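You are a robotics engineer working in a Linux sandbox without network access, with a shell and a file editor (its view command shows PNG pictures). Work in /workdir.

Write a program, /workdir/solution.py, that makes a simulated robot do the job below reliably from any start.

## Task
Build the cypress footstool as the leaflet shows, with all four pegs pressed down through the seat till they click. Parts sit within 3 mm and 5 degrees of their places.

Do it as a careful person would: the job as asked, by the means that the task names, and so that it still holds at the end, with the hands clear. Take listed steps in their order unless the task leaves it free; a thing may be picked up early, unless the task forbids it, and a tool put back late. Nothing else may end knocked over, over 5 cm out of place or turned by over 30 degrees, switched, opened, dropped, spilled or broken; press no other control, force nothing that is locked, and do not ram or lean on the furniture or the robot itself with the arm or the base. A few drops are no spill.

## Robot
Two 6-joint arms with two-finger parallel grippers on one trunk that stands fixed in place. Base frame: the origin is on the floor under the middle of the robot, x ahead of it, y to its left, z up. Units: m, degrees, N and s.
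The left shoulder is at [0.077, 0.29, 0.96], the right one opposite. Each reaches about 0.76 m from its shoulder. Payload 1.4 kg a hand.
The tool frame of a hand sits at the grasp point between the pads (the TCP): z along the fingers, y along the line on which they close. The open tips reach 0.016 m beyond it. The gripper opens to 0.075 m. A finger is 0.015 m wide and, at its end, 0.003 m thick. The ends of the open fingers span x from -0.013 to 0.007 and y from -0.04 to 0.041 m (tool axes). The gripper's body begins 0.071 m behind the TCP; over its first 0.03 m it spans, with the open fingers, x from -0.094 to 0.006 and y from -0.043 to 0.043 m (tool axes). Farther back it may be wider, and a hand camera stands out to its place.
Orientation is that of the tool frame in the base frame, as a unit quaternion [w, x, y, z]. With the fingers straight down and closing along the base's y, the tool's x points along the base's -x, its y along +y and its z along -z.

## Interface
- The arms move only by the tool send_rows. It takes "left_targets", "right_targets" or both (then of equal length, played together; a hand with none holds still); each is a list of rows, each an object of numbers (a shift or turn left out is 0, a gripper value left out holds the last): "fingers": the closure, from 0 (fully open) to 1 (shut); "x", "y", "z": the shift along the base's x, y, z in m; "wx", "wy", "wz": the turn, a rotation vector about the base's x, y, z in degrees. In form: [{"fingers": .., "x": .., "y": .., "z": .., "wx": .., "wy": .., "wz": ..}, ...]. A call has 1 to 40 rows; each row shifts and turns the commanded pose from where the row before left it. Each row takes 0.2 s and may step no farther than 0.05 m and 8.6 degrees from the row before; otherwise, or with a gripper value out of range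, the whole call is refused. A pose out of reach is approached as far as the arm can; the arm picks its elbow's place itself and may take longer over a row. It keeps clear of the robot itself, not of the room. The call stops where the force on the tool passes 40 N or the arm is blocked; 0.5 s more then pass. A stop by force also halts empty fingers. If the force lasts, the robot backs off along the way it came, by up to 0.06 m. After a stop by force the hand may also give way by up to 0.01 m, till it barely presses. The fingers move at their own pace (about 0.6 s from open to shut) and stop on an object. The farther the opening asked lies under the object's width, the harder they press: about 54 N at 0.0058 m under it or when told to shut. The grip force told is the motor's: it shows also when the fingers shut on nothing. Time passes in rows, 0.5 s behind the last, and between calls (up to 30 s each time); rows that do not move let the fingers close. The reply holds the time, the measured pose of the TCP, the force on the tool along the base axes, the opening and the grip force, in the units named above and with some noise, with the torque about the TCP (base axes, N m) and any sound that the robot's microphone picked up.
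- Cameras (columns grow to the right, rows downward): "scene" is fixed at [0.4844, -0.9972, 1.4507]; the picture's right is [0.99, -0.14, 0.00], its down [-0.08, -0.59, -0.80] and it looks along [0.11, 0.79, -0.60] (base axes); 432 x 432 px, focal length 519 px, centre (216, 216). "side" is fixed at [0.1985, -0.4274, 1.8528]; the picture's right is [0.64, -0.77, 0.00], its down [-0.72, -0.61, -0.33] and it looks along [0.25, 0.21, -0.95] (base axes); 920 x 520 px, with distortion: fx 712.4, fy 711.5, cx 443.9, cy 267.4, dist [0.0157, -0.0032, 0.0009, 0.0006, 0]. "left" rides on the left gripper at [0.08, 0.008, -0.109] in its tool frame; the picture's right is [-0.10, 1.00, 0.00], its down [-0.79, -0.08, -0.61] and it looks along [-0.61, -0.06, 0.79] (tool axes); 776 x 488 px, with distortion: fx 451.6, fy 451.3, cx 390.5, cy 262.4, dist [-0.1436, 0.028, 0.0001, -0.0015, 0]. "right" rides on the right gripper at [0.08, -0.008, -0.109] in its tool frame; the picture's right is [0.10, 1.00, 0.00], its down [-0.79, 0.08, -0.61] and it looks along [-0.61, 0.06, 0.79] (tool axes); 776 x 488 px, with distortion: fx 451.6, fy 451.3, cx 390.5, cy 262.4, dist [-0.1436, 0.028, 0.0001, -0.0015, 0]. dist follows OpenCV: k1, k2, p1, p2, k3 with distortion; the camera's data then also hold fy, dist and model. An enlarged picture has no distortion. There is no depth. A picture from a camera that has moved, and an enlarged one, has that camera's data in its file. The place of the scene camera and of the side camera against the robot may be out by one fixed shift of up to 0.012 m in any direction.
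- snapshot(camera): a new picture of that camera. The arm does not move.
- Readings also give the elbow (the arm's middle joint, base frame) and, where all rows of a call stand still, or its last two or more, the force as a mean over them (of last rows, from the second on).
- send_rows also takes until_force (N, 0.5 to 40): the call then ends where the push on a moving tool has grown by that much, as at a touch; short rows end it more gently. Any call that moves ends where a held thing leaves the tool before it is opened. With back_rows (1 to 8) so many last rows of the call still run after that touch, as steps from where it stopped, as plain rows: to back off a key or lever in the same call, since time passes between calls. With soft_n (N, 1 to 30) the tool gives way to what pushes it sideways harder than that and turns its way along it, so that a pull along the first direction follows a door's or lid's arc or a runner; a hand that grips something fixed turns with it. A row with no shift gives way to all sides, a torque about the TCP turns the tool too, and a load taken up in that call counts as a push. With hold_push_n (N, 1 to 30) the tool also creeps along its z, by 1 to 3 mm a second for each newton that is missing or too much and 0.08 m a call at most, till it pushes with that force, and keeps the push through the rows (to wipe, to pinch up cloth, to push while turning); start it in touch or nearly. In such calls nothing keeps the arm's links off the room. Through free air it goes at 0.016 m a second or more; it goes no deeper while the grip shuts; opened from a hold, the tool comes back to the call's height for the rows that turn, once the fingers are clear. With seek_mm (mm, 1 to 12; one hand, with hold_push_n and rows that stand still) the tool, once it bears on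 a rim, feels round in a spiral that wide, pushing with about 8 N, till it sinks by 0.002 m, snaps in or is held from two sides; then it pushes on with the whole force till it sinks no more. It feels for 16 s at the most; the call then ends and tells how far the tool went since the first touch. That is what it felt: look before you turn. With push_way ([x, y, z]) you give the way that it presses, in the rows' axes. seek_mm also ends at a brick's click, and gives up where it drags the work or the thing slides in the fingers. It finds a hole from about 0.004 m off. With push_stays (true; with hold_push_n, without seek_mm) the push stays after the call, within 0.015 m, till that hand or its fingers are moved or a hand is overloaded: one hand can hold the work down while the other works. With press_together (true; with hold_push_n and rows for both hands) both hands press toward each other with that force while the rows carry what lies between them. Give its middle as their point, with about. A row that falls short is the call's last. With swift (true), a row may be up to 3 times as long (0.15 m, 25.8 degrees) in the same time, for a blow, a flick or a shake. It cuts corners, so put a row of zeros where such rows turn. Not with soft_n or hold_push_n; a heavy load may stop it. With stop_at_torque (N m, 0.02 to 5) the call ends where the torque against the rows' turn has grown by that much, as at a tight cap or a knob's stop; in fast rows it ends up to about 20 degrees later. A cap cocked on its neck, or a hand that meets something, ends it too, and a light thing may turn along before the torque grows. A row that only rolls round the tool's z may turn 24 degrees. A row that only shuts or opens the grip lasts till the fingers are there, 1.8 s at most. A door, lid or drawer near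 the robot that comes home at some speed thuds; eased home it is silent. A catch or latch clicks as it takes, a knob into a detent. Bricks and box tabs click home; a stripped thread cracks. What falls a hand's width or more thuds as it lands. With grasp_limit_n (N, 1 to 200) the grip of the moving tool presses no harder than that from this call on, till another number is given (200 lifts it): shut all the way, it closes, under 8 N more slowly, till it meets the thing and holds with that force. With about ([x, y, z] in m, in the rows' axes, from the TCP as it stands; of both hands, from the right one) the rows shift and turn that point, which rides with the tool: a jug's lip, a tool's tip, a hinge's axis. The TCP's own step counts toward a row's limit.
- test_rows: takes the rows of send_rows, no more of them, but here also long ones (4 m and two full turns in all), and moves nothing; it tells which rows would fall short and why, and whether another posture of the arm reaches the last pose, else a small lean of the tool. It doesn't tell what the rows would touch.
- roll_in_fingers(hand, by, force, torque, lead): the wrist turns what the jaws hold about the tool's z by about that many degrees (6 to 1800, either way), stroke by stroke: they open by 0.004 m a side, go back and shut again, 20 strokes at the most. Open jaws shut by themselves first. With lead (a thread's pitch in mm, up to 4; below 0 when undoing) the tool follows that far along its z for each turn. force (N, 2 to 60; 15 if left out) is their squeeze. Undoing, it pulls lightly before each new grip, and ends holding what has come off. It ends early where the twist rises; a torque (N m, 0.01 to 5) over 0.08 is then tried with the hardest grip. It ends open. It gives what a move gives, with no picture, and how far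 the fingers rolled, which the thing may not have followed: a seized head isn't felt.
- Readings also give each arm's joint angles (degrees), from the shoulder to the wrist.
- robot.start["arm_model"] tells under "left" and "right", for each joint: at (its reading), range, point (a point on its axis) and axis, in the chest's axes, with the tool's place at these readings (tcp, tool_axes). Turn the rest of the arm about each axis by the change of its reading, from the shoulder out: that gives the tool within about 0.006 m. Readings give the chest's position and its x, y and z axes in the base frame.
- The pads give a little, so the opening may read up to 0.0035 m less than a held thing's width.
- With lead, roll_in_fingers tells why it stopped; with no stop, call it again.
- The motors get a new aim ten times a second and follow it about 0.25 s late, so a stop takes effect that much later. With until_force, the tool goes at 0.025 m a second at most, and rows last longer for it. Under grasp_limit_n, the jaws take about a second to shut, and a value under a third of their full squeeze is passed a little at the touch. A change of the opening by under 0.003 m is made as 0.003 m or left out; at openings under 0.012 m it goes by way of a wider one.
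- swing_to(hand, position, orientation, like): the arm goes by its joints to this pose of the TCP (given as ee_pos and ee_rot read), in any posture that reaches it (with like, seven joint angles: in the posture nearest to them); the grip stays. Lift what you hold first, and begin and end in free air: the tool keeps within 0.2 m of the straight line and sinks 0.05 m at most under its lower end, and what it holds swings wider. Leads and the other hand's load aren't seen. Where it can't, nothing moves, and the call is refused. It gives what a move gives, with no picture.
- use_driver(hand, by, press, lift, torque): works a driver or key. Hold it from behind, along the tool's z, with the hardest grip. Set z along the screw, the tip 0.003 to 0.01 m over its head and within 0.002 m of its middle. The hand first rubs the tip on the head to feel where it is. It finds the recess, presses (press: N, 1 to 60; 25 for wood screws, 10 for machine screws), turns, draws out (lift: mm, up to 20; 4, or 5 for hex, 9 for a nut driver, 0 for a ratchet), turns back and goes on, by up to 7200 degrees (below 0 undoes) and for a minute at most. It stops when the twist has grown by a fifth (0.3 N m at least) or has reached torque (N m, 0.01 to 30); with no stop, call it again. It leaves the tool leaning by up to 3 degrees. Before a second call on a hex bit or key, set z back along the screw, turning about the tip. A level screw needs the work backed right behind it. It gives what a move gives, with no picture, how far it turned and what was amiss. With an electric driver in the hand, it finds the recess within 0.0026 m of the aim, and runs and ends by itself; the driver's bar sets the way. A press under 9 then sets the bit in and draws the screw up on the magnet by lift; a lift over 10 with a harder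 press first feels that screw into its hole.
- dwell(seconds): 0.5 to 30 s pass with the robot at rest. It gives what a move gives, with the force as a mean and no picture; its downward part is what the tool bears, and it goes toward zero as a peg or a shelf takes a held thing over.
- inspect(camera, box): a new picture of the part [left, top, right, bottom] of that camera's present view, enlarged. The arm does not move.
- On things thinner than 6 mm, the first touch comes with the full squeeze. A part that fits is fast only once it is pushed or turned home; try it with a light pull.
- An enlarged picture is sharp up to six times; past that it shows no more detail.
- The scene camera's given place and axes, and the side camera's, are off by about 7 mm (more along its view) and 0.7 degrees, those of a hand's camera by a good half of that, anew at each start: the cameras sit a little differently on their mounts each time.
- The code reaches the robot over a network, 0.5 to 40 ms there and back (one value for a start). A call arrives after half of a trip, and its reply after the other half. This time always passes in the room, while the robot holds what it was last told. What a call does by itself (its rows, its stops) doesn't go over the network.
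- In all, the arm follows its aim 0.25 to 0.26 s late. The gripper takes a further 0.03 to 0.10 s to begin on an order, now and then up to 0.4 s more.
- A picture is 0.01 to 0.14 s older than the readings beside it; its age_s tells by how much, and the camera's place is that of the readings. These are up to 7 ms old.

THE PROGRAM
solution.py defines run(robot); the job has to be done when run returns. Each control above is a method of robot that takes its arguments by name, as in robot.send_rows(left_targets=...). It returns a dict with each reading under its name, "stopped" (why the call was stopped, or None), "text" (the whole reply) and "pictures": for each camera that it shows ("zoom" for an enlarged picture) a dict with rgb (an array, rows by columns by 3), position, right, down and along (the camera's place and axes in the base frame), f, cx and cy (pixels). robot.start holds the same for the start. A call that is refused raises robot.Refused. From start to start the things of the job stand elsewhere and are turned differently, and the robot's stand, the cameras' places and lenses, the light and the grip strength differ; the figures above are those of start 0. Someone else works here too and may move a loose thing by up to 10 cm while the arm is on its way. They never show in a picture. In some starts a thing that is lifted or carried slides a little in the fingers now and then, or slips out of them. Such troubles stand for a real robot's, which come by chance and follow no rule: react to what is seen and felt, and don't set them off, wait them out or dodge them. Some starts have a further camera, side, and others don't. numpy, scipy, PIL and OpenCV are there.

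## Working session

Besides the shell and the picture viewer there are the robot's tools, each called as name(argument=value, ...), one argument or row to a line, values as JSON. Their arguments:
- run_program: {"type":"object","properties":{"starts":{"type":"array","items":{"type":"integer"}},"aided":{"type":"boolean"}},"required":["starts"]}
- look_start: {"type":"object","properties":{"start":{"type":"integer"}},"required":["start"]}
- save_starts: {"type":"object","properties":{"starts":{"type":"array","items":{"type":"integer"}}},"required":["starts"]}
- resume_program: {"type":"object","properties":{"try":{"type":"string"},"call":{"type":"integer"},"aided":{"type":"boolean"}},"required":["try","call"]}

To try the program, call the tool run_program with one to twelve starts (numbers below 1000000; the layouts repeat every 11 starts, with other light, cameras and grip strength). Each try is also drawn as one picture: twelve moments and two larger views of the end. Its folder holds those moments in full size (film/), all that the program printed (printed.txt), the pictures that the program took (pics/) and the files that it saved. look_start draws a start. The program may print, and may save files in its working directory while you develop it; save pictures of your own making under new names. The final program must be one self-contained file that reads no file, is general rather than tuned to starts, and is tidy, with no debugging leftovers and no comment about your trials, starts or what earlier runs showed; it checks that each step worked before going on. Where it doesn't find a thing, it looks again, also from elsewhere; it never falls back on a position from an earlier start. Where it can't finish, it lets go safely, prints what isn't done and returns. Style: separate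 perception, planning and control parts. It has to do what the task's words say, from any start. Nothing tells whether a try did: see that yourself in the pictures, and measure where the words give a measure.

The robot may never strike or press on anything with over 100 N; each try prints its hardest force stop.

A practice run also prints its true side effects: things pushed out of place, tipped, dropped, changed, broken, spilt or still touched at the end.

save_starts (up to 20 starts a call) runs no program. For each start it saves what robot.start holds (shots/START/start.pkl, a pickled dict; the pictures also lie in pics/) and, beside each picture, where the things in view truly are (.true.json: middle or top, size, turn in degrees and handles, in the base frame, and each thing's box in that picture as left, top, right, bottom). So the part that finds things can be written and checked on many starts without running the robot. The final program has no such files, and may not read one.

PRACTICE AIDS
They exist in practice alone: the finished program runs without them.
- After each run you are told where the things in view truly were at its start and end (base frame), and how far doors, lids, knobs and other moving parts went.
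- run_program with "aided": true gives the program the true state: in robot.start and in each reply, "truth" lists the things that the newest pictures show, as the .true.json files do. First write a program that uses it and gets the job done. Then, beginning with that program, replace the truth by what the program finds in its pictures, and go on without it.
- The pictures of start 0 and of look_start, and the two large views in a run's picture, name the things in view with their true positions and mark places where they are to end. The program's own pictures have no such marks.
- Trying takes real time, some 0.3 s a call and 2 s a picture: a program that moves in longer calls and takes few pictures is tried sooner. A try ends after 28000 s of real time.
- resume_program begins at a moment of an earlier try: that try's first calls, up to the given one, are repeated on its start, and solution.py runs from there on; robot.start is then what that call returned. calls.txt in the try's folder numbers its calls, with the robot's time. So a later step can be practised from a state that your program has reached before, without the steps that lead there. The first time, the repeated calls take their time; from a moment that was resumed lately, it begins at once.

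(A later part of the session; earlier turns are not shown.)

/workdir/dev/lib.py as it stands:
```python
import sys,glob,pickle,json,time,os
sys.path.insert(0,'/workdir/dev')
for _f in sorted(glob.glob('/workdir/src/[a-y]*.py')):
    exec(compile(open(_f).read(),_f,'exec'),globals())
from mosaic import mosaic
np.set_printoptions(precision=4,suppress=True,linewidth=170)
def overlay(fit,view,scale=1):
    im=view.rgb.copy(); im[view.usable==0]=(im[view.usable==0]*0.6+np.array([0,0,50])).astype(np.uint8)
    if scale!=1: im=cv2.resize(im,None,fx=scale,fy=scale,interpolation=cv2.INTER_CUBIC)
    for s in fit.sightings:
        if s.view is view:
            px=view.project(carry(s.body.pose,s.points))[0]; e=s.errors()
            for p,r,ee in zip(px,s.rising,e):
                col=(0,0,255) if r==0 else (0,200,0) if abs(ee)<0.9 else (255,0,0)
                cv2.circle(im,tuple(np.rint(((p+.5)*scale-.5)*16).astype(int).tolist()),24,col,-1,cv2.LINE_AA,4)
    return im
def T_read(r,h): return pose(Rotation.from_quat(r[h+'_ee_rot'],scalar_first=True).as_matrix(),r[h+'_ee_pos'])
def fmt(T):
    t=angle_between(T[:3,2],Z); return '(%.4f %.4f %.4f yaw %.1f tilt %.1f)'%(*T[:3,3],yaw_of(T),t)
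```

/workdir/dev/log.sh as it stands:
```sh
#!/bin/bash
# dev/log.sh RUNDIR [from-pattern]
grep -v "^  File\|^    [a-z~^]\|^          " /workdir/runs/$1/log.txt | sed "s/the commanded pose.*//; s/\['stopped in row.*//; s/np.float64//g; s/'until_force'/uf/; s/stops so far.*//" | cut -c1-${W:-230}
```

View /workdir/view/m1.png

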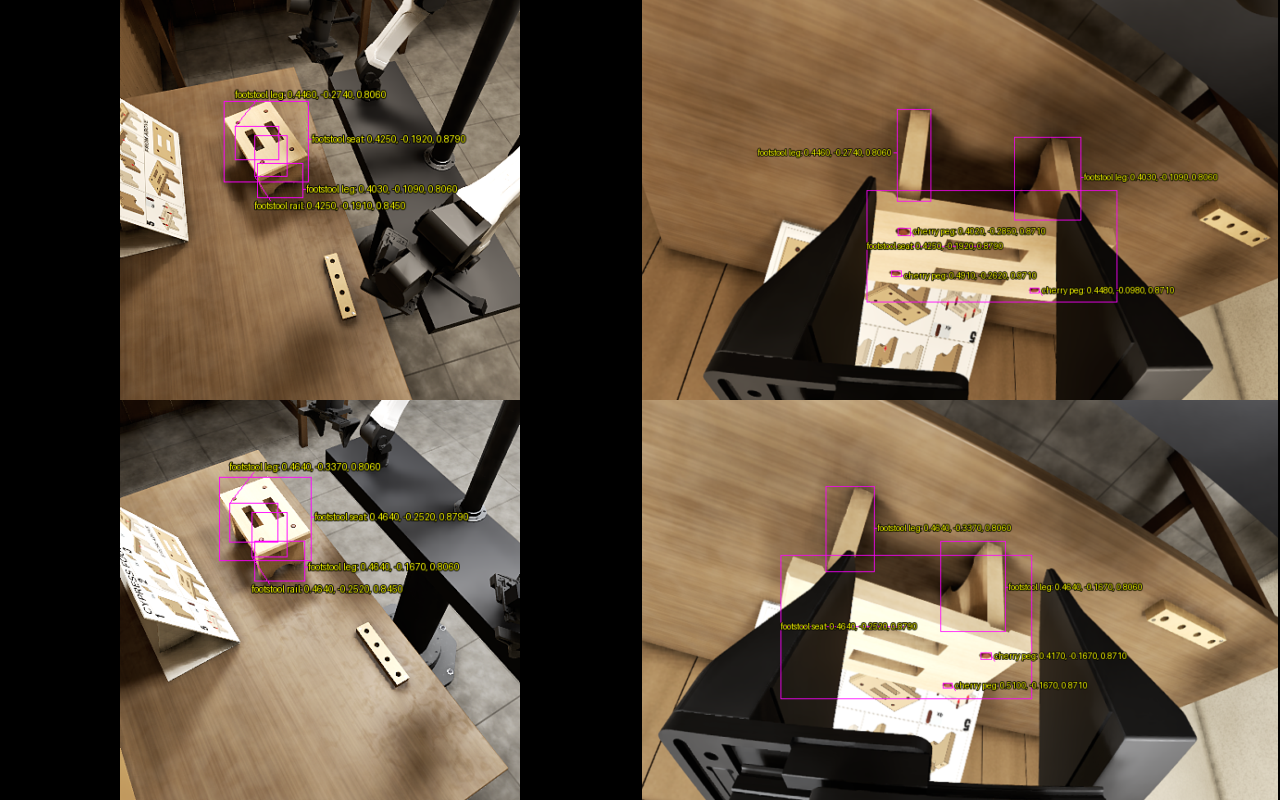

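```bash
cd /workdir; for d in runs/029_start*; do echo -n "$(basename $d):$(grep -c 'heard: snap' $d/log.txt) "; done; echo; cd dev; SAY=1 W=520 C=3 python off.py 29:99 243 258 288 2>&1 | cut -c1-200
```

```text
029_start100:4 029_start101:4 029_start102:4 029_start104:4 029_start114:4 029_start93:4 029_start94:4 029_start95:4 029_start96:4 029_start97:4 029_start98:4 029_start99:4 
 look 243 rci 1.5s P* 0.84/42 d[-0.2 1.3 -0.7] 2.4 S 0.97/516 tool r[-0.2 0.8 0.0] 0.2 s[1 1 1]
 look 258 rci 1.2s P* 0.81/42 d[0.0 0.3 -0.0] 2.6 S 0.96/528 tool r[0.1 -0.2 0.8] 0.1 s[1 1 2]
 look 288 iclr 1.5s B 0.91/100 d[-0.1 -0.3 -0.0] 0.1 P 0.92/31 d[0.3 -1.0 0.0] 0.2 S 0.93/661 d[0.4 -0.1 0.0] 0.1 tool l[-0.0 -0.6 0.6] 0.2 s[3 2 3] r[0.3 1.4 0.2] 0.2 s[1 3 3]
```

View /workdir/view/m1.png

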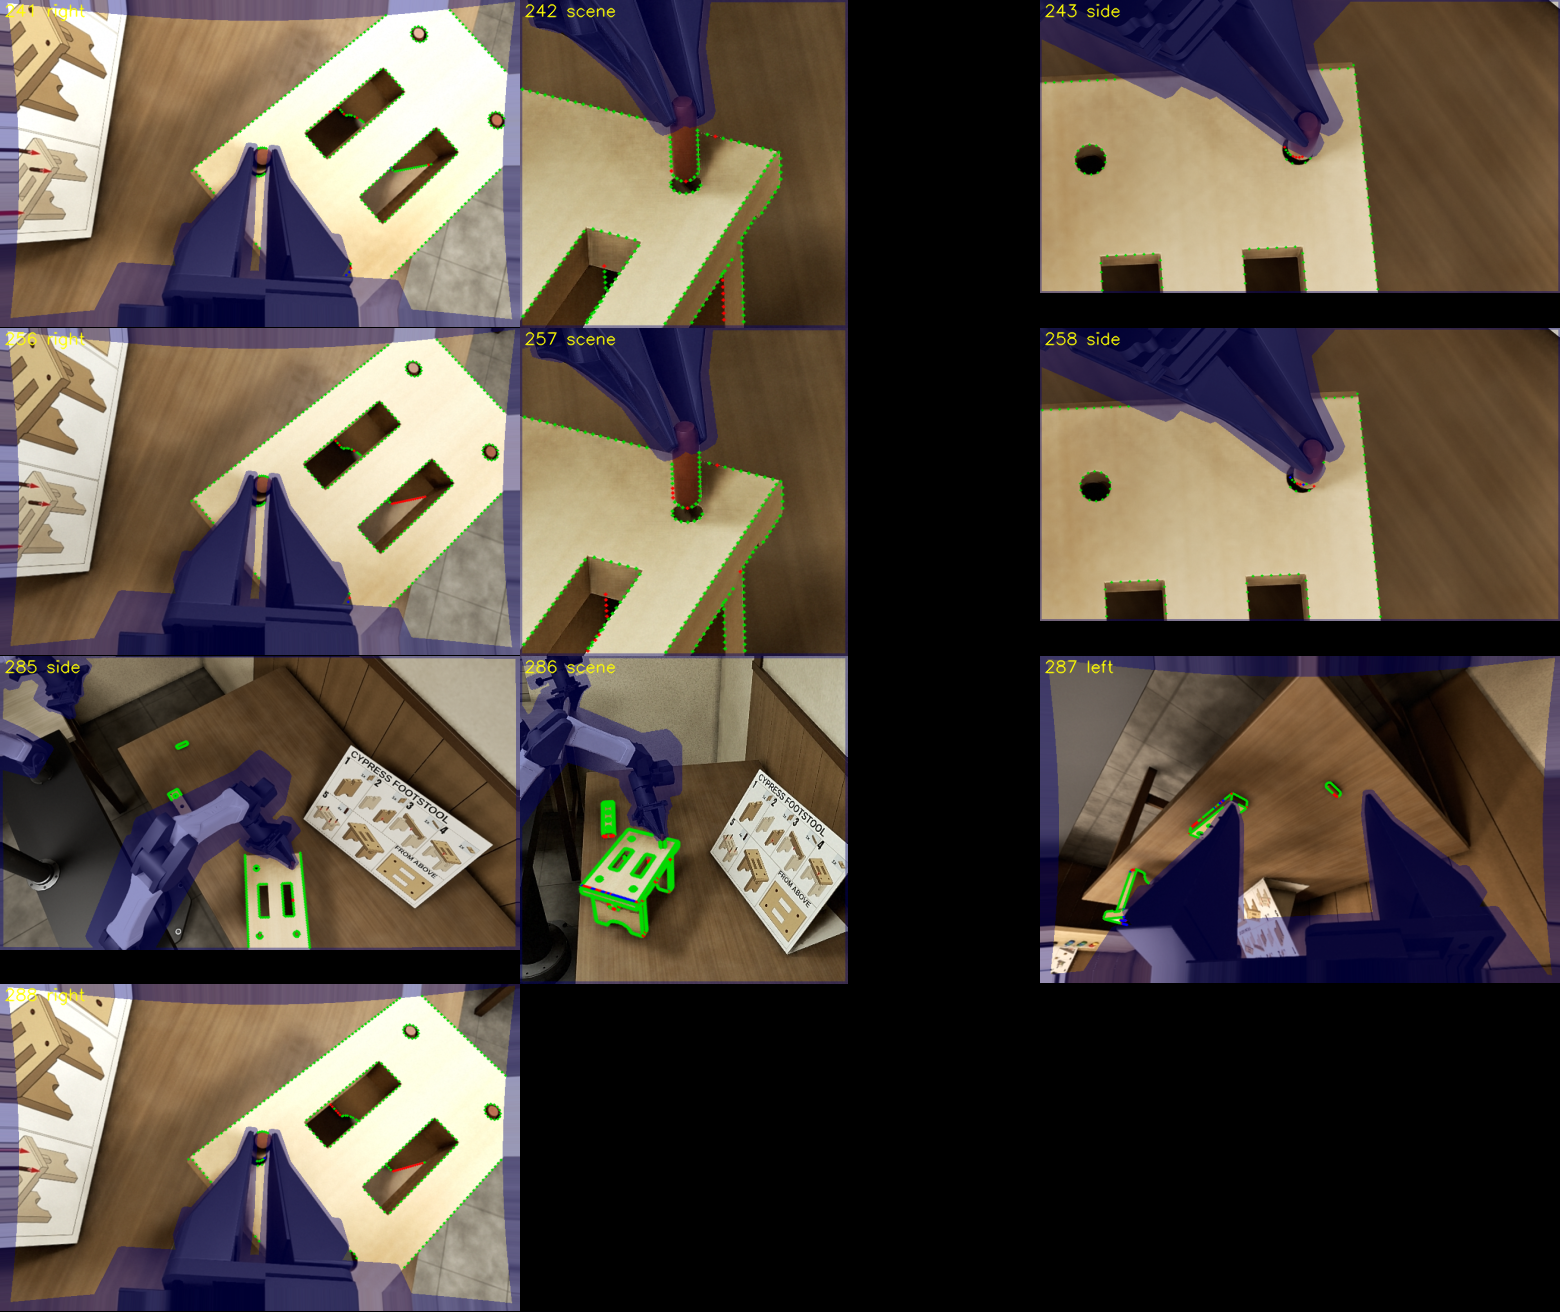

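```bash
cd /workdir; W=170 dev/log.sh 029_start114 | grep -B24 -A30 'did not click' | cut -c1-170;  W=200 dev/log.sh 029_start114 | grep -E '^= site|^take|^!!|^shove|^press|^drag' | head -40
```

```text
   450 586s r n1 cmd[-0.7 0.4 1.2] 0.2d got[-1.3 1.0 2.5] F[-2 -2 -1] w10.5 g45    
   451 588s r n6 cmd[-0.1 -0.0 -10.4] 0.0d got[0.3 -1.0 -9.7] F[0 1 0] w10.5 g46 {uf: 8}   
   452 589s r n5 cmd[-0.0 -0.0 -4.6] 0.0d got[-0.6 0.0 -6.0] F[-2 -1 -1] w10.5 g45 {uf: 8}   
let_go right  
   453 590s r n1 cmd[0.0 0.0 0.0] 0.0d got[-0.1 0.1 -0.3] F[-0 -0 0] w32.5 g0    
   454 591s r n4 cmd[-16.4 29.8 33.7] 0.2d got[-16.0 31.3 33.6] F[1 1 -0] w32.5 g0    
 look 457 ric 0.6s P 0.91/53 d[0.7 -0.6 0.8] 0.4 S 0.97/415 d[-0.1 0.4 0.0] 0.1 tool r[0.7 -0.3 -0.1] 0.2 s[2 3 4]
== step at call 457 591s 22:38:38
= site [479.8 -373.1 740.0] y90.6 t0.0 built 4 {2: 21.8} {0, 1} 
park left    
press   stool [479.8 -373.1 740.0] y-89.4 t0.0 
   458 599s r n26 cmd[26.2 -41.4 -10.7] 127.8d got[26.5 -43.7 -8.9] F[-3 -0 -2] w0.0 g35    
 look 459 r 0.2s S 0.87/140 d[1.5 0.3 0.0] 0.2 tool r[2.5 0.5 -0.6] 0.9 s[3 4 5]
   460 600s r n5 cmd[-0.7 2.8 -17.7] 0.9d got[-0.8 3.1 -19.2] F[-1 1 -0] w0.0 g34 {uf: 20.0}   
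 look 461 r 0.2s S 0.91/133 tool r[0.8 -2.1 -0.5] 0.5 s[1 2 2]
   462 602s r n1 cmd[-0.4 1.8 -0.0] 0.4d got[-0.9 1.3 1.1] F[1 -0 -0] w0.0 g35    
   463 602s r n1 cmd[0.3 0.3 -0.7] 0.2d got[0.7 0.8 0.5] F[-4 -0 -1] w0.0 g35    
   464 604s r n4 cmd[-1.3 0.0 -3.8] 0.7d got[-0.3 0.2 -4.3] F[0 1 0] w0.0 g35    
   465 605s r n5 cmd[-1.0 0.0 -6.8] 0.4d got[-2.1 0.0 -5.4] F[1 -0 4] w0.0 g35    
   466 607s r n5 cmd[-0.9 -0.1 -7.9] 0.4d got[-1.3 0.3 -6.2] F[1 -0 7] w0.0 g35    
   467 609s r n6 cmd[-1.1 -0.0 -8.7] 0.4d got[-0.8 0.1 -4.4] F[-1 1 10] w0.0 g35    
   468 610s r n6 cmd[4.6 -0.2 6.9] 2.0d got[0.5 -1.4 1.1] F[1 1 6] w0.0 g35    
   469 613s r n10 cmd[4.7 0.2 32.5] 1.2d got[8.0 1.7 31.6] F[-3 0 -1] w0.0 g35    
 look 472 rlc 1.2s P 0.68/27 d[-3.1 0.2 -14.3] 0.4 S 0.88/592 d[-1.0 -0.5 -0.0] 0.4 tool r[1.0 -0.7 -0.2] 0.4 s[2 4 4]
!! TROUBLE at 472 a peg did not click < press
== step at call 472 613s 22:39:19
withdraw left 
withdraw right 
   473 616s r n4 cmd[-19.8 -0.7 40.1] 0.0d got[-16.7 -0.1 38.2] F[2 -0 -0] w0.0 g35    
survey 
park left   
   474 618s l n7 cmd[23.2 79.0 -2.5] 34.6d got[23.8 78.2 -2.5] F[0 -1 -0] w74.9 g0    
park right   
   475 624s r n27 cmd[-284.0 -16.3 19.6] 22.7d got[-286.6 -16.9 21.9] F[1 0 1] w74.9 g0    
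 look 479 iclr 1.1s B 0.97/275 P 1.00/8 P 0.95/44 S 0.94/700 tool l[1.2 -1.3 0.4] 0.5 s[3 3 3] r[0.6 -0.4 0.1] 0.3 s[3 2 3]
= site [479.9 -373.5 740.0] y90.8 t0.0 built 4 {2: 36.1} {0, 1} 
park left    
   480 627s l n5 cmd[-22.9 -76.6 60.6] 25.4d got[-21.7 -75.2 59.2] F[-0 -0 1] w74.9 g0    
press   stool [479.9 -373.5 740.0] y-89.2 t0.0 
   481 631s r n16 cmd[300.3 15.5 -70.5] 8.9d got[299.5 15.0 -71.3] F[-4 -0 -1] w0.0 g36    
 look 482 r 0.3s S 0.94/113 d[0.4 0.5 -0.0] 0.1 tool r[3.0 -0.2 0.2] 0.9 s[3 4 5]
   483 633s r n2 cmd[-1.3 0.0 -16.2] 1.0d got[-0.6 -1.1 -16.1] F[2 -0 0] w0.0 g36 {uf: 20.0}   
   484 633s r n1 cmd[-0.3 0.7 -0.0] 0.2d got[0.2 0.9 -0.2] F[-0 1 1] w0.0 g36    
 look 485 r 0.2s S 0.95/115 tool r[0.6 0.5 -0.5] 0.2 s[1 2 2]
   486 634s r n1 cmd[-1.6 -0.4 -1.3] 0.4d got[-1.6 0.0 -1.7] F[-3 0 -0] w0.0 g36    
   487 636s r n5 cmd[-1.5 0.1 -3.8] 0.7d got[-0.3 -0.2 -1.6] F[-1 -1 2] w0.0 g37    
   488 638s r n5 cmd[-1.3 0.1 -4.7] 0.5d got[-0.3 0.7 -1.3] F[-2 -1 8] w0.0 g36    
   489 639s r n5 cmd[-1.6 0.1 -5.1] 0.7d got[-0.4 -0.2 -3.1] F[1 1 10] w0.0 g36   heard: snap ['heard']
   490 641s r n5 cmd[-1.3 0.1 -5.8] 0.5d got[-0.2 -0.4 -2.0] F[-2 -1 16] w0.0 g36    
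   491 643s r n7 cmd[5.8 -0.4 11.3] 2.4d got[0.6 -0.6 2.5] F[-2 1 2] w0.0 g36    
   492 644s r n4 cmd[1.3 0.4 20.9] 0.5d got[4.0 0.3 18.3] F[-2 -0 -0] w0.0 g36    
== step at call 492 644s 22:40:16
= site [480.2 -373.1 740.0] y90.8 t0.0 built 4  {0, 1, 2} 
park left    
   493 645s l n4 cmd[-2.6 -1.2 -60.3] 11.4d got[-5.4 -2.9 -60.1] F[0 0 1] w74.9 g0    
= site [480.0 -375.0 740.0] y90.0 t0.0 built 0   
take left peg [464.4 216.6 746.0] y-71.6 t90.0  
= site [480.0 -375.0 740.0] y90.0 t0.0 built 0   
take left peg [510.4 105.2 746.0] y-74.0 t90.0  
= site [480.0 -375.0 740.0] y90.0 t0.0 built 0   
drag  
= site [480.0 -375.0 740.0] y90.0 t0.0 built 0   
take right leg [449.3 -404.1 740.0] y87.1 t0.0  
= site [479.2 -374.1 740.0] y90.4 t0.0 built 1 leg[0.0 0.0 0.0] y-0.0 t0.0   
take right leg [596.1 -35.1 740.0] y118.7 t0.0  
= site [479.5 -374.0 740.0] y90.6 t0.0 built 1 leg[0.0 0.0 -0.0] y0.0 t0.0 leg[-1.5 1.8 0.0] y-0.4 t0.0   
take right leg [477.0 -290.6 740.0] y90.3 t0.0  
= site [479.0 -373.8 740.0] y90.8 t0.0 built 2 leg[-0.2 -0.1 -0.0] y-0.2 t0.0 leg[0.2 0.1 0.0] y-0.3 t0.0   
take right rail [472.2 -149.1 740.0] y19.7 t0.0  
!! TROUBLE at 177 the rail is not where it was expected < transfer take grasp look
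= site [479.2 -373.8 740.0] y90.8 t0.0 built 2 leg[-0.2 -0.1 -0.0] y-0.3 t0.0 leg[0.2 0.1 -0.0] y-0.2 t0.0   
take right rail [472.4 -149.2 740.0] y19.6 t0.0  
= site [478.9 -374.1 740.0] y90.8 t0.0 built 3 leg[-0.2 -0.2 -0.1] y-0.2 t0.0 leg[0.1 0.1 0.1] y-0.3 t0.0 rail[-0.1 -0.0 0.8] y0.2 t0.1   
take right peg [463.3 -53.2 746.0] y-161.6 t90.0  
= site [479.0 -374.0 740.0] y90.8 t0.0 built 3 leg[0.0 -0.1 -0.0] y-0.3 t0.0 leg[-0.0 0.1 -0.0] y-0.4 t0.0 rail[-0.0 0.1 0.4] y0.3 t0.2   
take left seat [576.4 227.1 740.0] y68.3 t0.0  
= site [478.8 -373.9 740.0] y90.9 t0.0 built 3 leg[-0.2 -0.2 -0.0] y-0.4 t0.0 leg[0.2 0.2 0.0] y-0.6 t0.0 rail[-0.1 -0.2 0.5] y0.2 t0.2   
take right seat [482.5 -88.6 739.9] y0.2 t0.0  
= site [479.0 -374.3 740.0] y90.7 t0.0 built 4 leg[0.3 -0.1 -0.0] y0.0 t0.0 leg[-0.0 0.6 0.1] y-0.2 t0.0 rail[-0.2 0.4 1.1] y0.2 t0.0 seat[-0.0 0.0 -0.1] y0.0 t0.0   
take right peg [479.6 89.0 746.0] y-172.8 t90.0  
= site [479.5 -374.1 740.0] y90.4 t0.0 built 4 leg[0.2 0.1 -0.1] y0.3 t0.0 leg[-0.1 1.4 0.1] y0.0 t0.0 rail[-0.4 0.9 1.1] y0.5 t0.0 seat[-0.1 0.5 -0.1] y0.2 t0.0 {0: 25.0}  
press   stool [479.5 -374.1 740.0] y-89.6 t0.0 
= site [480.6 -374.5 740.0] y90.5 t0.0 built 4  {0} 
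take right peg [642.0 -198.0 746.0] y27.7 t90.0  
= site [480.1 -373.6 740.0] y90.7 t0.1 built 4 {1: 25.5} {0} 
press   stool [480.1 -373.6 740.0] y-89.3 t0.1 
= site [480.2 -373.5 740.0] y90.8 t0.0 built 4  {0, 1} 
take right peg [504.1 28.9 746.0] y-174.6 t90.0  
= site [479.8 -373.1 740.0] y90.6 t0.0 built 4 {2: 21.8} {0, 1} 
press   stool [479.8 -373.1 740.0] y-89.4 t0.0 
!! TROUBLE at 472 a peg did not click < press
= site [479.9 -373.5 740.0] y90.8 t0.0 built 4 {2: 36.1} {0, 1} 
press   stool [479.9 -373.5 740.0] y-89.2 t0.0 
= site [480.2 -373.1 740.0] y90.8 t0.0 built 4  {0, 1, 2} 
take right peg [430.0 30.8 746.0] y-161.3 t89.9  
```

```bash
cd /workdir; ls; wc -l src/*; diff -r src src_029 && echo same
```

```text
dev
mc
pics
runs
shots
solution.py
src
src_019
src_021
src_027
src_029
start0
view
   126 src/a_base.py
   237 src/b_parts.py
   251 src/c_arm.py
   420 src/d_fit.py
   139 src/e_find.py
   321 src/f_world.py
   315 src/g1_space.py
   536 src/g2_moves.py
    94 src/g3_stool.py
   155 src/h_control.py
   265 src/i_skills.py
   219 src/j_job.py
     8 src/z_main.py
  3086 total
same
```

```bash
cd /workdir; cat src/a_base.py src/b_parts.py
```

```text
"""Builds the cypress footstool: two legs, the rail, the seat and four pegs."""

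import itertools
import math
from contextlib import suppress
from dataclasses import dataclass, replace
from functools import cache, cached_property

import cv2
import numpy as np
from scipy import fft
from scipy.sparse.csgraph import dijkstra
from scipy.spatial.transform import Rotation

# ======================================================================================
# Geometry. Poses are 4 x 4 matrices in the base frame; lengths in m, angles in degrees.
# ======================================================================================

X, Y, Z = np.eye(3)


def turn(axis, degrees):
    """The rotation matrix about a unit axis."""
    return cv2.Rodrigues(np.asarray(axis, float) * math.radians(degrees))[0]


def pose(rotation=None, position=(0, 0, 0)):
    result = np.eye(4)
    if rotation is not None:
        result[:3, :3] = rotation
    result[:3, 3] = position
    return result


def shift(x=0.0, y=0.0, z=0.0):
    return pose(None, (x, y, z))


def upright(x, y, z, yaw):
    return pose(turn(Z, yaw), (x, y, z))


def raised(frame, height):
    return shift(z=height) @ frame


def inverse(frame):
    return pose(frame[:3, :3].T, -frame[:3, :3].T @ frame[:3, 3])


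def carry(frame, points):
    """Takes points from a frame into its parent."""
    return np.asarray(points, float) @ frame[:3, :3].T + frame[:3, 3]


def spread_over(frames, points):
    """The same points carried by each of several poses."""
    return points @ np.swapaxes(frames[..., :3, :3], -1, -2) + frames[..., None, :3, 3]


def rotation_vector(rotation):
    """Axis times angle, in radians."""
    return Rotation.from_matrix(rotation[:3, :3]).as_rotvec()


def difference(start, end):
    """The shift (m) and turn (degrees) from one pose to another, along the base axes."""
    return end[:3, 3] - start[:3, 3], np.degrees(rotation_vector(end[:3, :3] @ start[:3, :3].T))


def distance(start, end):
    step, spin = difference(start, end)
    return norm(step), norm(spin)


def miss(frame, wanted, points):
    """How far the worst of a frame's points is from its aim; height counts less."""
    return np.linalg.norm((carry(frame, points) - carry(wanted, points)) * [1, 1, 0.35], axis=1).max()


def between(start, end, share):
    step, spin = difference(start, end)
    return pose(turn(spin, share) @ start[:3, :3], start[:3, 3] + share * step)


def norm(vector):
    return float(np.linalg.norm(vector))


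def unit(vectors):
    vectors = np.asarray(vectors, float)
    return vectors / np.maximum(np.linalg.norm(vectors, axis=-1, keepdims=True), 1e-12)


def heading(vector):
    return math.degrees(math.atan2(vector[1], vector[0]))


def yaw_of(frame):
    return heading(frame[:3, 0])


def wrap(degrees, period=360.0):
    return (degrees + period / 2) % period - period / 2


def angle_between(first, second):
    return math.degrees(math.acos(np.clip(unit(first) @ unit(second), -1, 1)))


def aligning(first, second):
    """The smallest rotation that takes one direction to another."""
    return turn(unit(np.cross(first, second)), angle_between(first, second))


def skew(vector):
    return np.cross(np.eye(3), vector)


class Frame:
    """Something whose pose a fit may change."""

    def __init__(self, where):
        self.pose = where


# ======================================================================================
# The kit. A part's origin is the middle of its underside (a peg's: its middle), z is up,
# and x runs along the finished stool.
# ======================================================================================

TABLE = 0.74

LEG_THICK, LEG_WIDE, LEG_HIGH = 0.022, 0.135, 0.132
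LEG_NOTCH, LEG_NOTCH_DEEP, LEG_BEVEL = 0.0192, 0.0295, 0.002
ARCH_WIDE, ARCH_HIGH = 0.068, 0.026
RAIL_LONG, RAIL_THICK, RAIL_HIGH = 0.228, 0.018, 0.0445
RAIL_NOTCH, RAIL_NOTCH_DEEP, RAIL_BEVEL, RAIL_CLIP = 0.0235, 0.0205, 0.002, (0.008, 0.012)
SEAT_LONG, SEAT_WIDE, SEAT_THICK, SEAT_BEVEL = 0.25, 0.15, 0.022, 0.004
GROOVE_WIDE, GROOVE_DEEP, GROOVE_BEVEL = 0.0235, 0.004, 0.0025
SLOT_LONG, SLOT_INNER, SLOT_OUTER = 0.084, 0.018, 0.044
LEG_SPAN, HOLE_SPAN, LEG_HOLE, SEAT_HOLE = 0.17, 0.092, 0.013, 0.0135
BLOCK_LONG, BLOCK_WIDE, BLOCK_HIGH, BLOCK_PITCH, BLOCK_HOLE = 0.175, 0.036, 0.02, 0.045, 0.0134
PEG_LONG, PEG_THICK, PEG_BEVEL = 0.04, 0.012, (0.0022, 0.003)

SAMPLE_STEP = 0.004
NO_SLIVER = 0.05
CONTACT_SHADE = 0.0007  # a standing part's lower edge shows this much above its underside


class Shape:
    """Boxes for the bulk of a thing."""

    channel = "grey"
    fidelity = 0.0003  # how closely its outline in a picture follows the model
    faintest = 0.035  # the least contrast of an edge
    plainness = 1.0  # how much an edge counts that is seen in front of it

    def __init__(self, boxes):
        self.boxes = np.array(boxes, float)
        self.low, self.high = self.boxes[:, 0].min(0), self.boxes[:, 1].max(0)
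        self.middle = (self.low + self.high) / 2
        self.radius = norm(self.high - self.low) / 2
        self.corners = np.array(list(itertools.product(*zip(self.low, self.high))))


class Board(Shape):
    """A wooden part: points along its sharp edges, with the two faces that meet there."""

    def __init__(self, boxes, edges):
        super().__init__(boxes)
        self.points, self.tangents, self.normals, self.across = (np.concatenate(column) for column in zip(*edges))
        self.points[:, 2] = np.maximum(self.points[:, 2], CONTACT_SHADE)


class Leaflet(Shape):
    plainness = 0.25


class Peg(Shape):
    """A bevelled cylinder along z, told from its surroundings by its red."""

    channel = "red"
    fidelity = 0.0008
    faintest = 0.07

    def __init__(self):
        radius, end = PEG_THICK / 2, PEG_LONG / 2
        super().__init__([[(-radius, -radius, -end), (radius, radius, end)]])
        rings = [(radius - PEG_BEVEL[0], end), (radius, end - PEG_BEVEL[1])]
        angles = np.arange(32) * np.pi / 16
        self.rims = np.array([(r * math.cos(a), r * math.sin(a), side * z) for r, z in rings for side in (-1, 1) for a in angles])

    def outline(self, eye):
        """Points of the outline as seen from the eye, its direction there and the way to its redder side."""
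        ahead = unit(-eye)
        first = unit(np.cross(ahead, X if abs(ahead[0]) < 0.7 else Y))
        rays = self.rims - eye
        flat = np.c_[rays @ first, rays @ np.cross(ahead, first)] / (rays @ ahead)[:, None]
        order = cv2.convexHull((flat * 1e3).astype(np.float32), returnPoints=False).ravel()
        order = np.r_[order, order[0]]
        walked = np.r_[0, np.cumsum(np.linalg.norm(np.diff(flat[order], axis=0), axis=1))]
        stops = (np.arange(40) + 0.5) / 40 * walked[-1]
        here, beyond = (np.stack([np.interp(s, walked, c) for c in self.rims[order].T], 1) for s in (stops, stops + 1e-5))
        return here, unit(beyond - here), -here


def straight_edge(start, end, normals, across):
    """Samples of one edge; across holds, for each face, the way over it to its far side."""
    start, end = np.array(start, float), np.array(end, float)
    margin = 0.001 * unit(end - start)
    count = max(1, round(norm(end - start) / SAMPLE_STEP))
    shares = ((np.arange(count) + 0.5) / count)[:, None]
    points = start + margin + shares * (end - start - 2 * margin)
    return points, np.tile(unit(end - start), (count, 1)), np.tile(normals, (count, 1, 1)), np.tile(across, (count, 1, 1))


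def prism_edges(half_outline, sideways, depth):
    """The edges of a board whose outline (sideways, z) is mirrored from its right half, listed upward."""
    outline = list(half_outline) + [(-u, z) for u, z in reversed(half_outline) if u > 0]
    corners = [u * sideways + z * Z for u, z in outline]
    front = np.cross(sideways, Z)
    edges = []
    for before, corner, after in zip(corners[-1:] + corners, corners, corners[1:] + corners[:1]):
        out, out_before = unit(np.cross(after - corner, front)), unit(np.cross(corner - before, front))
        if norm(after - corner) > 0.005:
            for side in (front, -front):
                offset = side * depth / 2
                edges.append(straight_edge(corner + offset, after + offset, [out, side], [-side * depth, -out * 0.02]))
        if np.cross(out_before, out) @ front > 0.5:
            offset = front * depth / 2
            edges.append(straight_edge(corner - offset, corner + offset, [out_before, out], [before - corner, after - corner]))
    return edges


def hole_edge(x, y, z, width, count=14):
    angles = np.arange(count) * 2 * np.pi / count
    out = np.stack([np.cos(angles), np.sin(angles), np.zeros(count)], 1)
    up = np.tile(Z, (count, 1))
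    return [x, y, z] + out * width / 2, np.cross(up, out), np.stack([up, -out], 1), np.stack([out, -up], 1) * NO_SLIVER


def make_leg():
    side, notch, floor, arch = LEG_WIDE / 2, LEG_NOTCH / 2, LEG_HIGH - LEG_NOTCH_DEEP, ARCH_WIDE / 2
    outline = [(arch * math.sin(a), ARCH_HIGH * math.cos(a)) for a in np.linspace(0, np.pi / 2, 6)]
    outline += [(side, 0), (side, LEG_HIGH), (notch + LEG_BEVEL, LEG_HIGH), (notch, LEG_HIGH - LEG_BEVEL), (notch, floor)]
    edges = prism_edges(outline, Y, LEG_THICK) + [hole_edge(0, s * HOLE_SPAN / 2, LEG_HIGH, LEG_HOLE) for s in (-1, 1)]
    x = LEG_THICK / 2
    boxes = [[(-x, -side, 0), (x, -notch, LEG_HIGH)], [(-x, notch, 0), (x, side, LEG_HIGH)], [(-x, -side, 0), (x, side, floor)]]
    return Board(boxes, edges)


def make_rail():
    end, inner, outer = RAIL_LONG / 2, (LEG_SPAN - RAIL_NOTCH) / 2, (LEG_SPAN + RAIL_NOTCH) / 2
    outline = [(inner - RAIL_BEVEL, 0), (inner, RAIL_BEVEL), (inner, RAIL_NOTCH_DEEP), (outer, RAIL_NOTCH_DEEP),
               (outer, RAIL_BEVEL), (outer + RAIL_BEVEL, 0), (end - RAIL_CLIP[0], 0), (end, RAIL_CLIP[1]), (end, RAIL_HIGH)]
    y = RAIL_THICK / 2
    spans = [(-end, end, RAIL_NOTCH_DEEP), (-inner, inner, 0), (-end, -outer, 0), (outer, end, 0)]
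    return Board([[(a, -y, z), (b, y, RAIL_HIGH)] for a, b, z in spans], prism_edges(outline, X, RAIL_THICK))


def seat_holes():
    return [np.array([a * LEG_SPAN / 2, b * HOLE_SPAN / 2, SEAT_THICK]) for a in (-1, 1) for b in (-1, 1)]


def make_seat():
    end, inner, outer = SEAT_LONG / 2, (LEG_SPAN - GROOVE_WIDE) / 2, (LEG_SPAN + GROOVE_WIDE) / 2
    outline = [(inner - GROOVE_BEVEL, 0), (inner, GROOVE_BEVEL), (inner, GROOVE_DEEP), (outer, GROOVE_DEEP),
               (outer, GROOVE_BEVEL), (outer + GROOVE_BEVEL, 0), (end, 0), (end, SEAT_THICK - SEAT_BEVEL),
               (end - SEAT_BEVEL, SEAT_THICK)]
    edges = prism_edges(outline, X, SEAT_WIDE) + [hole_edge(*hole, SEAT_HOLE) for hole in seat_holes()]
    for side in (-1, 1):
        near, far = sorted((side * SLOT_INNER, side * SLOT_OUTER))
        x = SLOT_LONG / 2
        corners = np.array([(-x, near, SEAT_THICK), (x, near, SEAT_THICK), (x, far, SEAT_THICK), (-x, far, SEAT_THICK)])
        for corner, after in zip(corners, np.roll(corners, -1, 0)):
            out = unit(np.cross(after - corner, Z))
            edges.append(straight_edge(corner, after, [Z, -out], [out * NO_SLIVER, -Z * NO_SLIVER]))
    x, y = SLOT_LONG / 2, SEAT_WIDE / 2
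    spans = [(-end, -y, -x, y), (x, -y, end, y), (-end, -y, end, -SLOT_OUTER), (-end, SLOT_OUTER, end, y),
             (-end, -SLOT_INNER, end, SLOT_INNER)]
    return Board([[(a, b, 0), (c, d, SEAT_THICK)] for a, b, c, d in spans], edges)


def make_block():
    x, y = BLOCK_LONG / 2, BLOCK_WIDE / 2
    edges = prism_edges([(x, 0), (x, BLOCK_HIGH)], X, BLOCK_WIDE)
    edges += [hole_edge((k - 1.5) * BLOCK_PITCH, 0, BLOCK_HIGH, BLOCK_HOLE) for k in range(4)]
    return Board([[(-x, -y, 0), (x, y, BLOCK_HIGH)]], edges)


def joined(boards):
    """One shape from some (board, pose) pairs."""
    boxes = [box + place[:3, 3] for board, place in boards for box in board.boxes]
    return Board(boxes, [(board.points + place[:3, 3], board.tangents, board.normals, board.across) for board, place in boards])


LEG, RAIL, SEAT, BLOCK, PEG = make_leg(), make_rail(), make_seat(), make_block(), Peg()

# The places of the parts in the stool.
HALF_TURN = pose(turn(Z, 180))
LEG_PLACES = [shift(x=side * LEG_SPAN / 2) for side in (-1, 1)]
RAIL_PLACE = shift(z=LEG_HIGH - LEG_NOTCH_DEEP - RAIL_NOTCH_DEEP)
SEAT_PLACE = shift(z=LEG_HIGH - GROOVE_DEEP)
HOLE_PLACES = [SEAT_PLACE @ shift(*hole) for hole in seat_holes()]
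PEG_LOOSE = 0.0225  # how deep a peg drops into its hole by itself

STOOL = joined([(LEG, place) for place in LEG_PLACES] + [(RAIL, RAIL_PLACE), (SEAT, SEAT_PLACE)])
NAMES = {LEG: "leg", RAIL: "rail", SEAT: "seat", BLOCK: "block", PEG: "peg", STOOL: "stool"}


class Body(Frame):
    """A thing in the room; floor is the height of the level top on which it is known to rest, if any."""

    def __init__(self, shape, where, floor=TABLE):
        super().__init__(where)
        self.shape, self.floor = shape, floor

    @property
    def middle(self):
        return carry(self.pose, self.shape.middle)

    @property
    def corners(self):
        return carry(self.pose, self.shape.corners)


def on_end(where):
    return abs(where[2, 2]) > 0.8


def on_table(shape, where):
    return carry(where, shape.corners)[:, 2].min() < TABLE + 0.01


def levelled(shape, where, floor=TABLE):
    """The nearest pose in which a shape rests on a level top."""
    axes = where[:3, :3].T
    if shape is PEG and not on_end(where):
        return lying_peg(where[0, 3], where[1, 3], heading(axes[2]), floor)
    up = axes[np.abs(axes[:, 2]).argmax()]
    rotation = aligning(up * np.sign(up[2]), Z) @ where[:3, :3]
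    lowest = (shape.corners @ rotation.T)[:, 2].min()
    return pose(rotation, (where[0, 3], where[1, 3], floor - lowest))


def lying_peg(x, y, facing, floor=TABLE):
    return upright(x, y, floor + PEG_THICK / 2, facing) @ pose(turn(Y, 90))


def standing_peg(hole, depth):
    return hole @ shift(z=PEG_LONG / 2 - depth)


def facing_like(where, wanted):
    """A board's pose, or the same turned half round, whichever is nearer to another pose."""
    return where if where[:3, 0] @ wanted[:3, 0] > 0 else where @ HALF_TURN


def is_at(where, wanted, metres, degrees):
    """Whether a board is this near to a pose, either way round."""
    step, spin = distance(facing_like(where, wanted), wanted)
    return step <= metres and spin <= degrees
```

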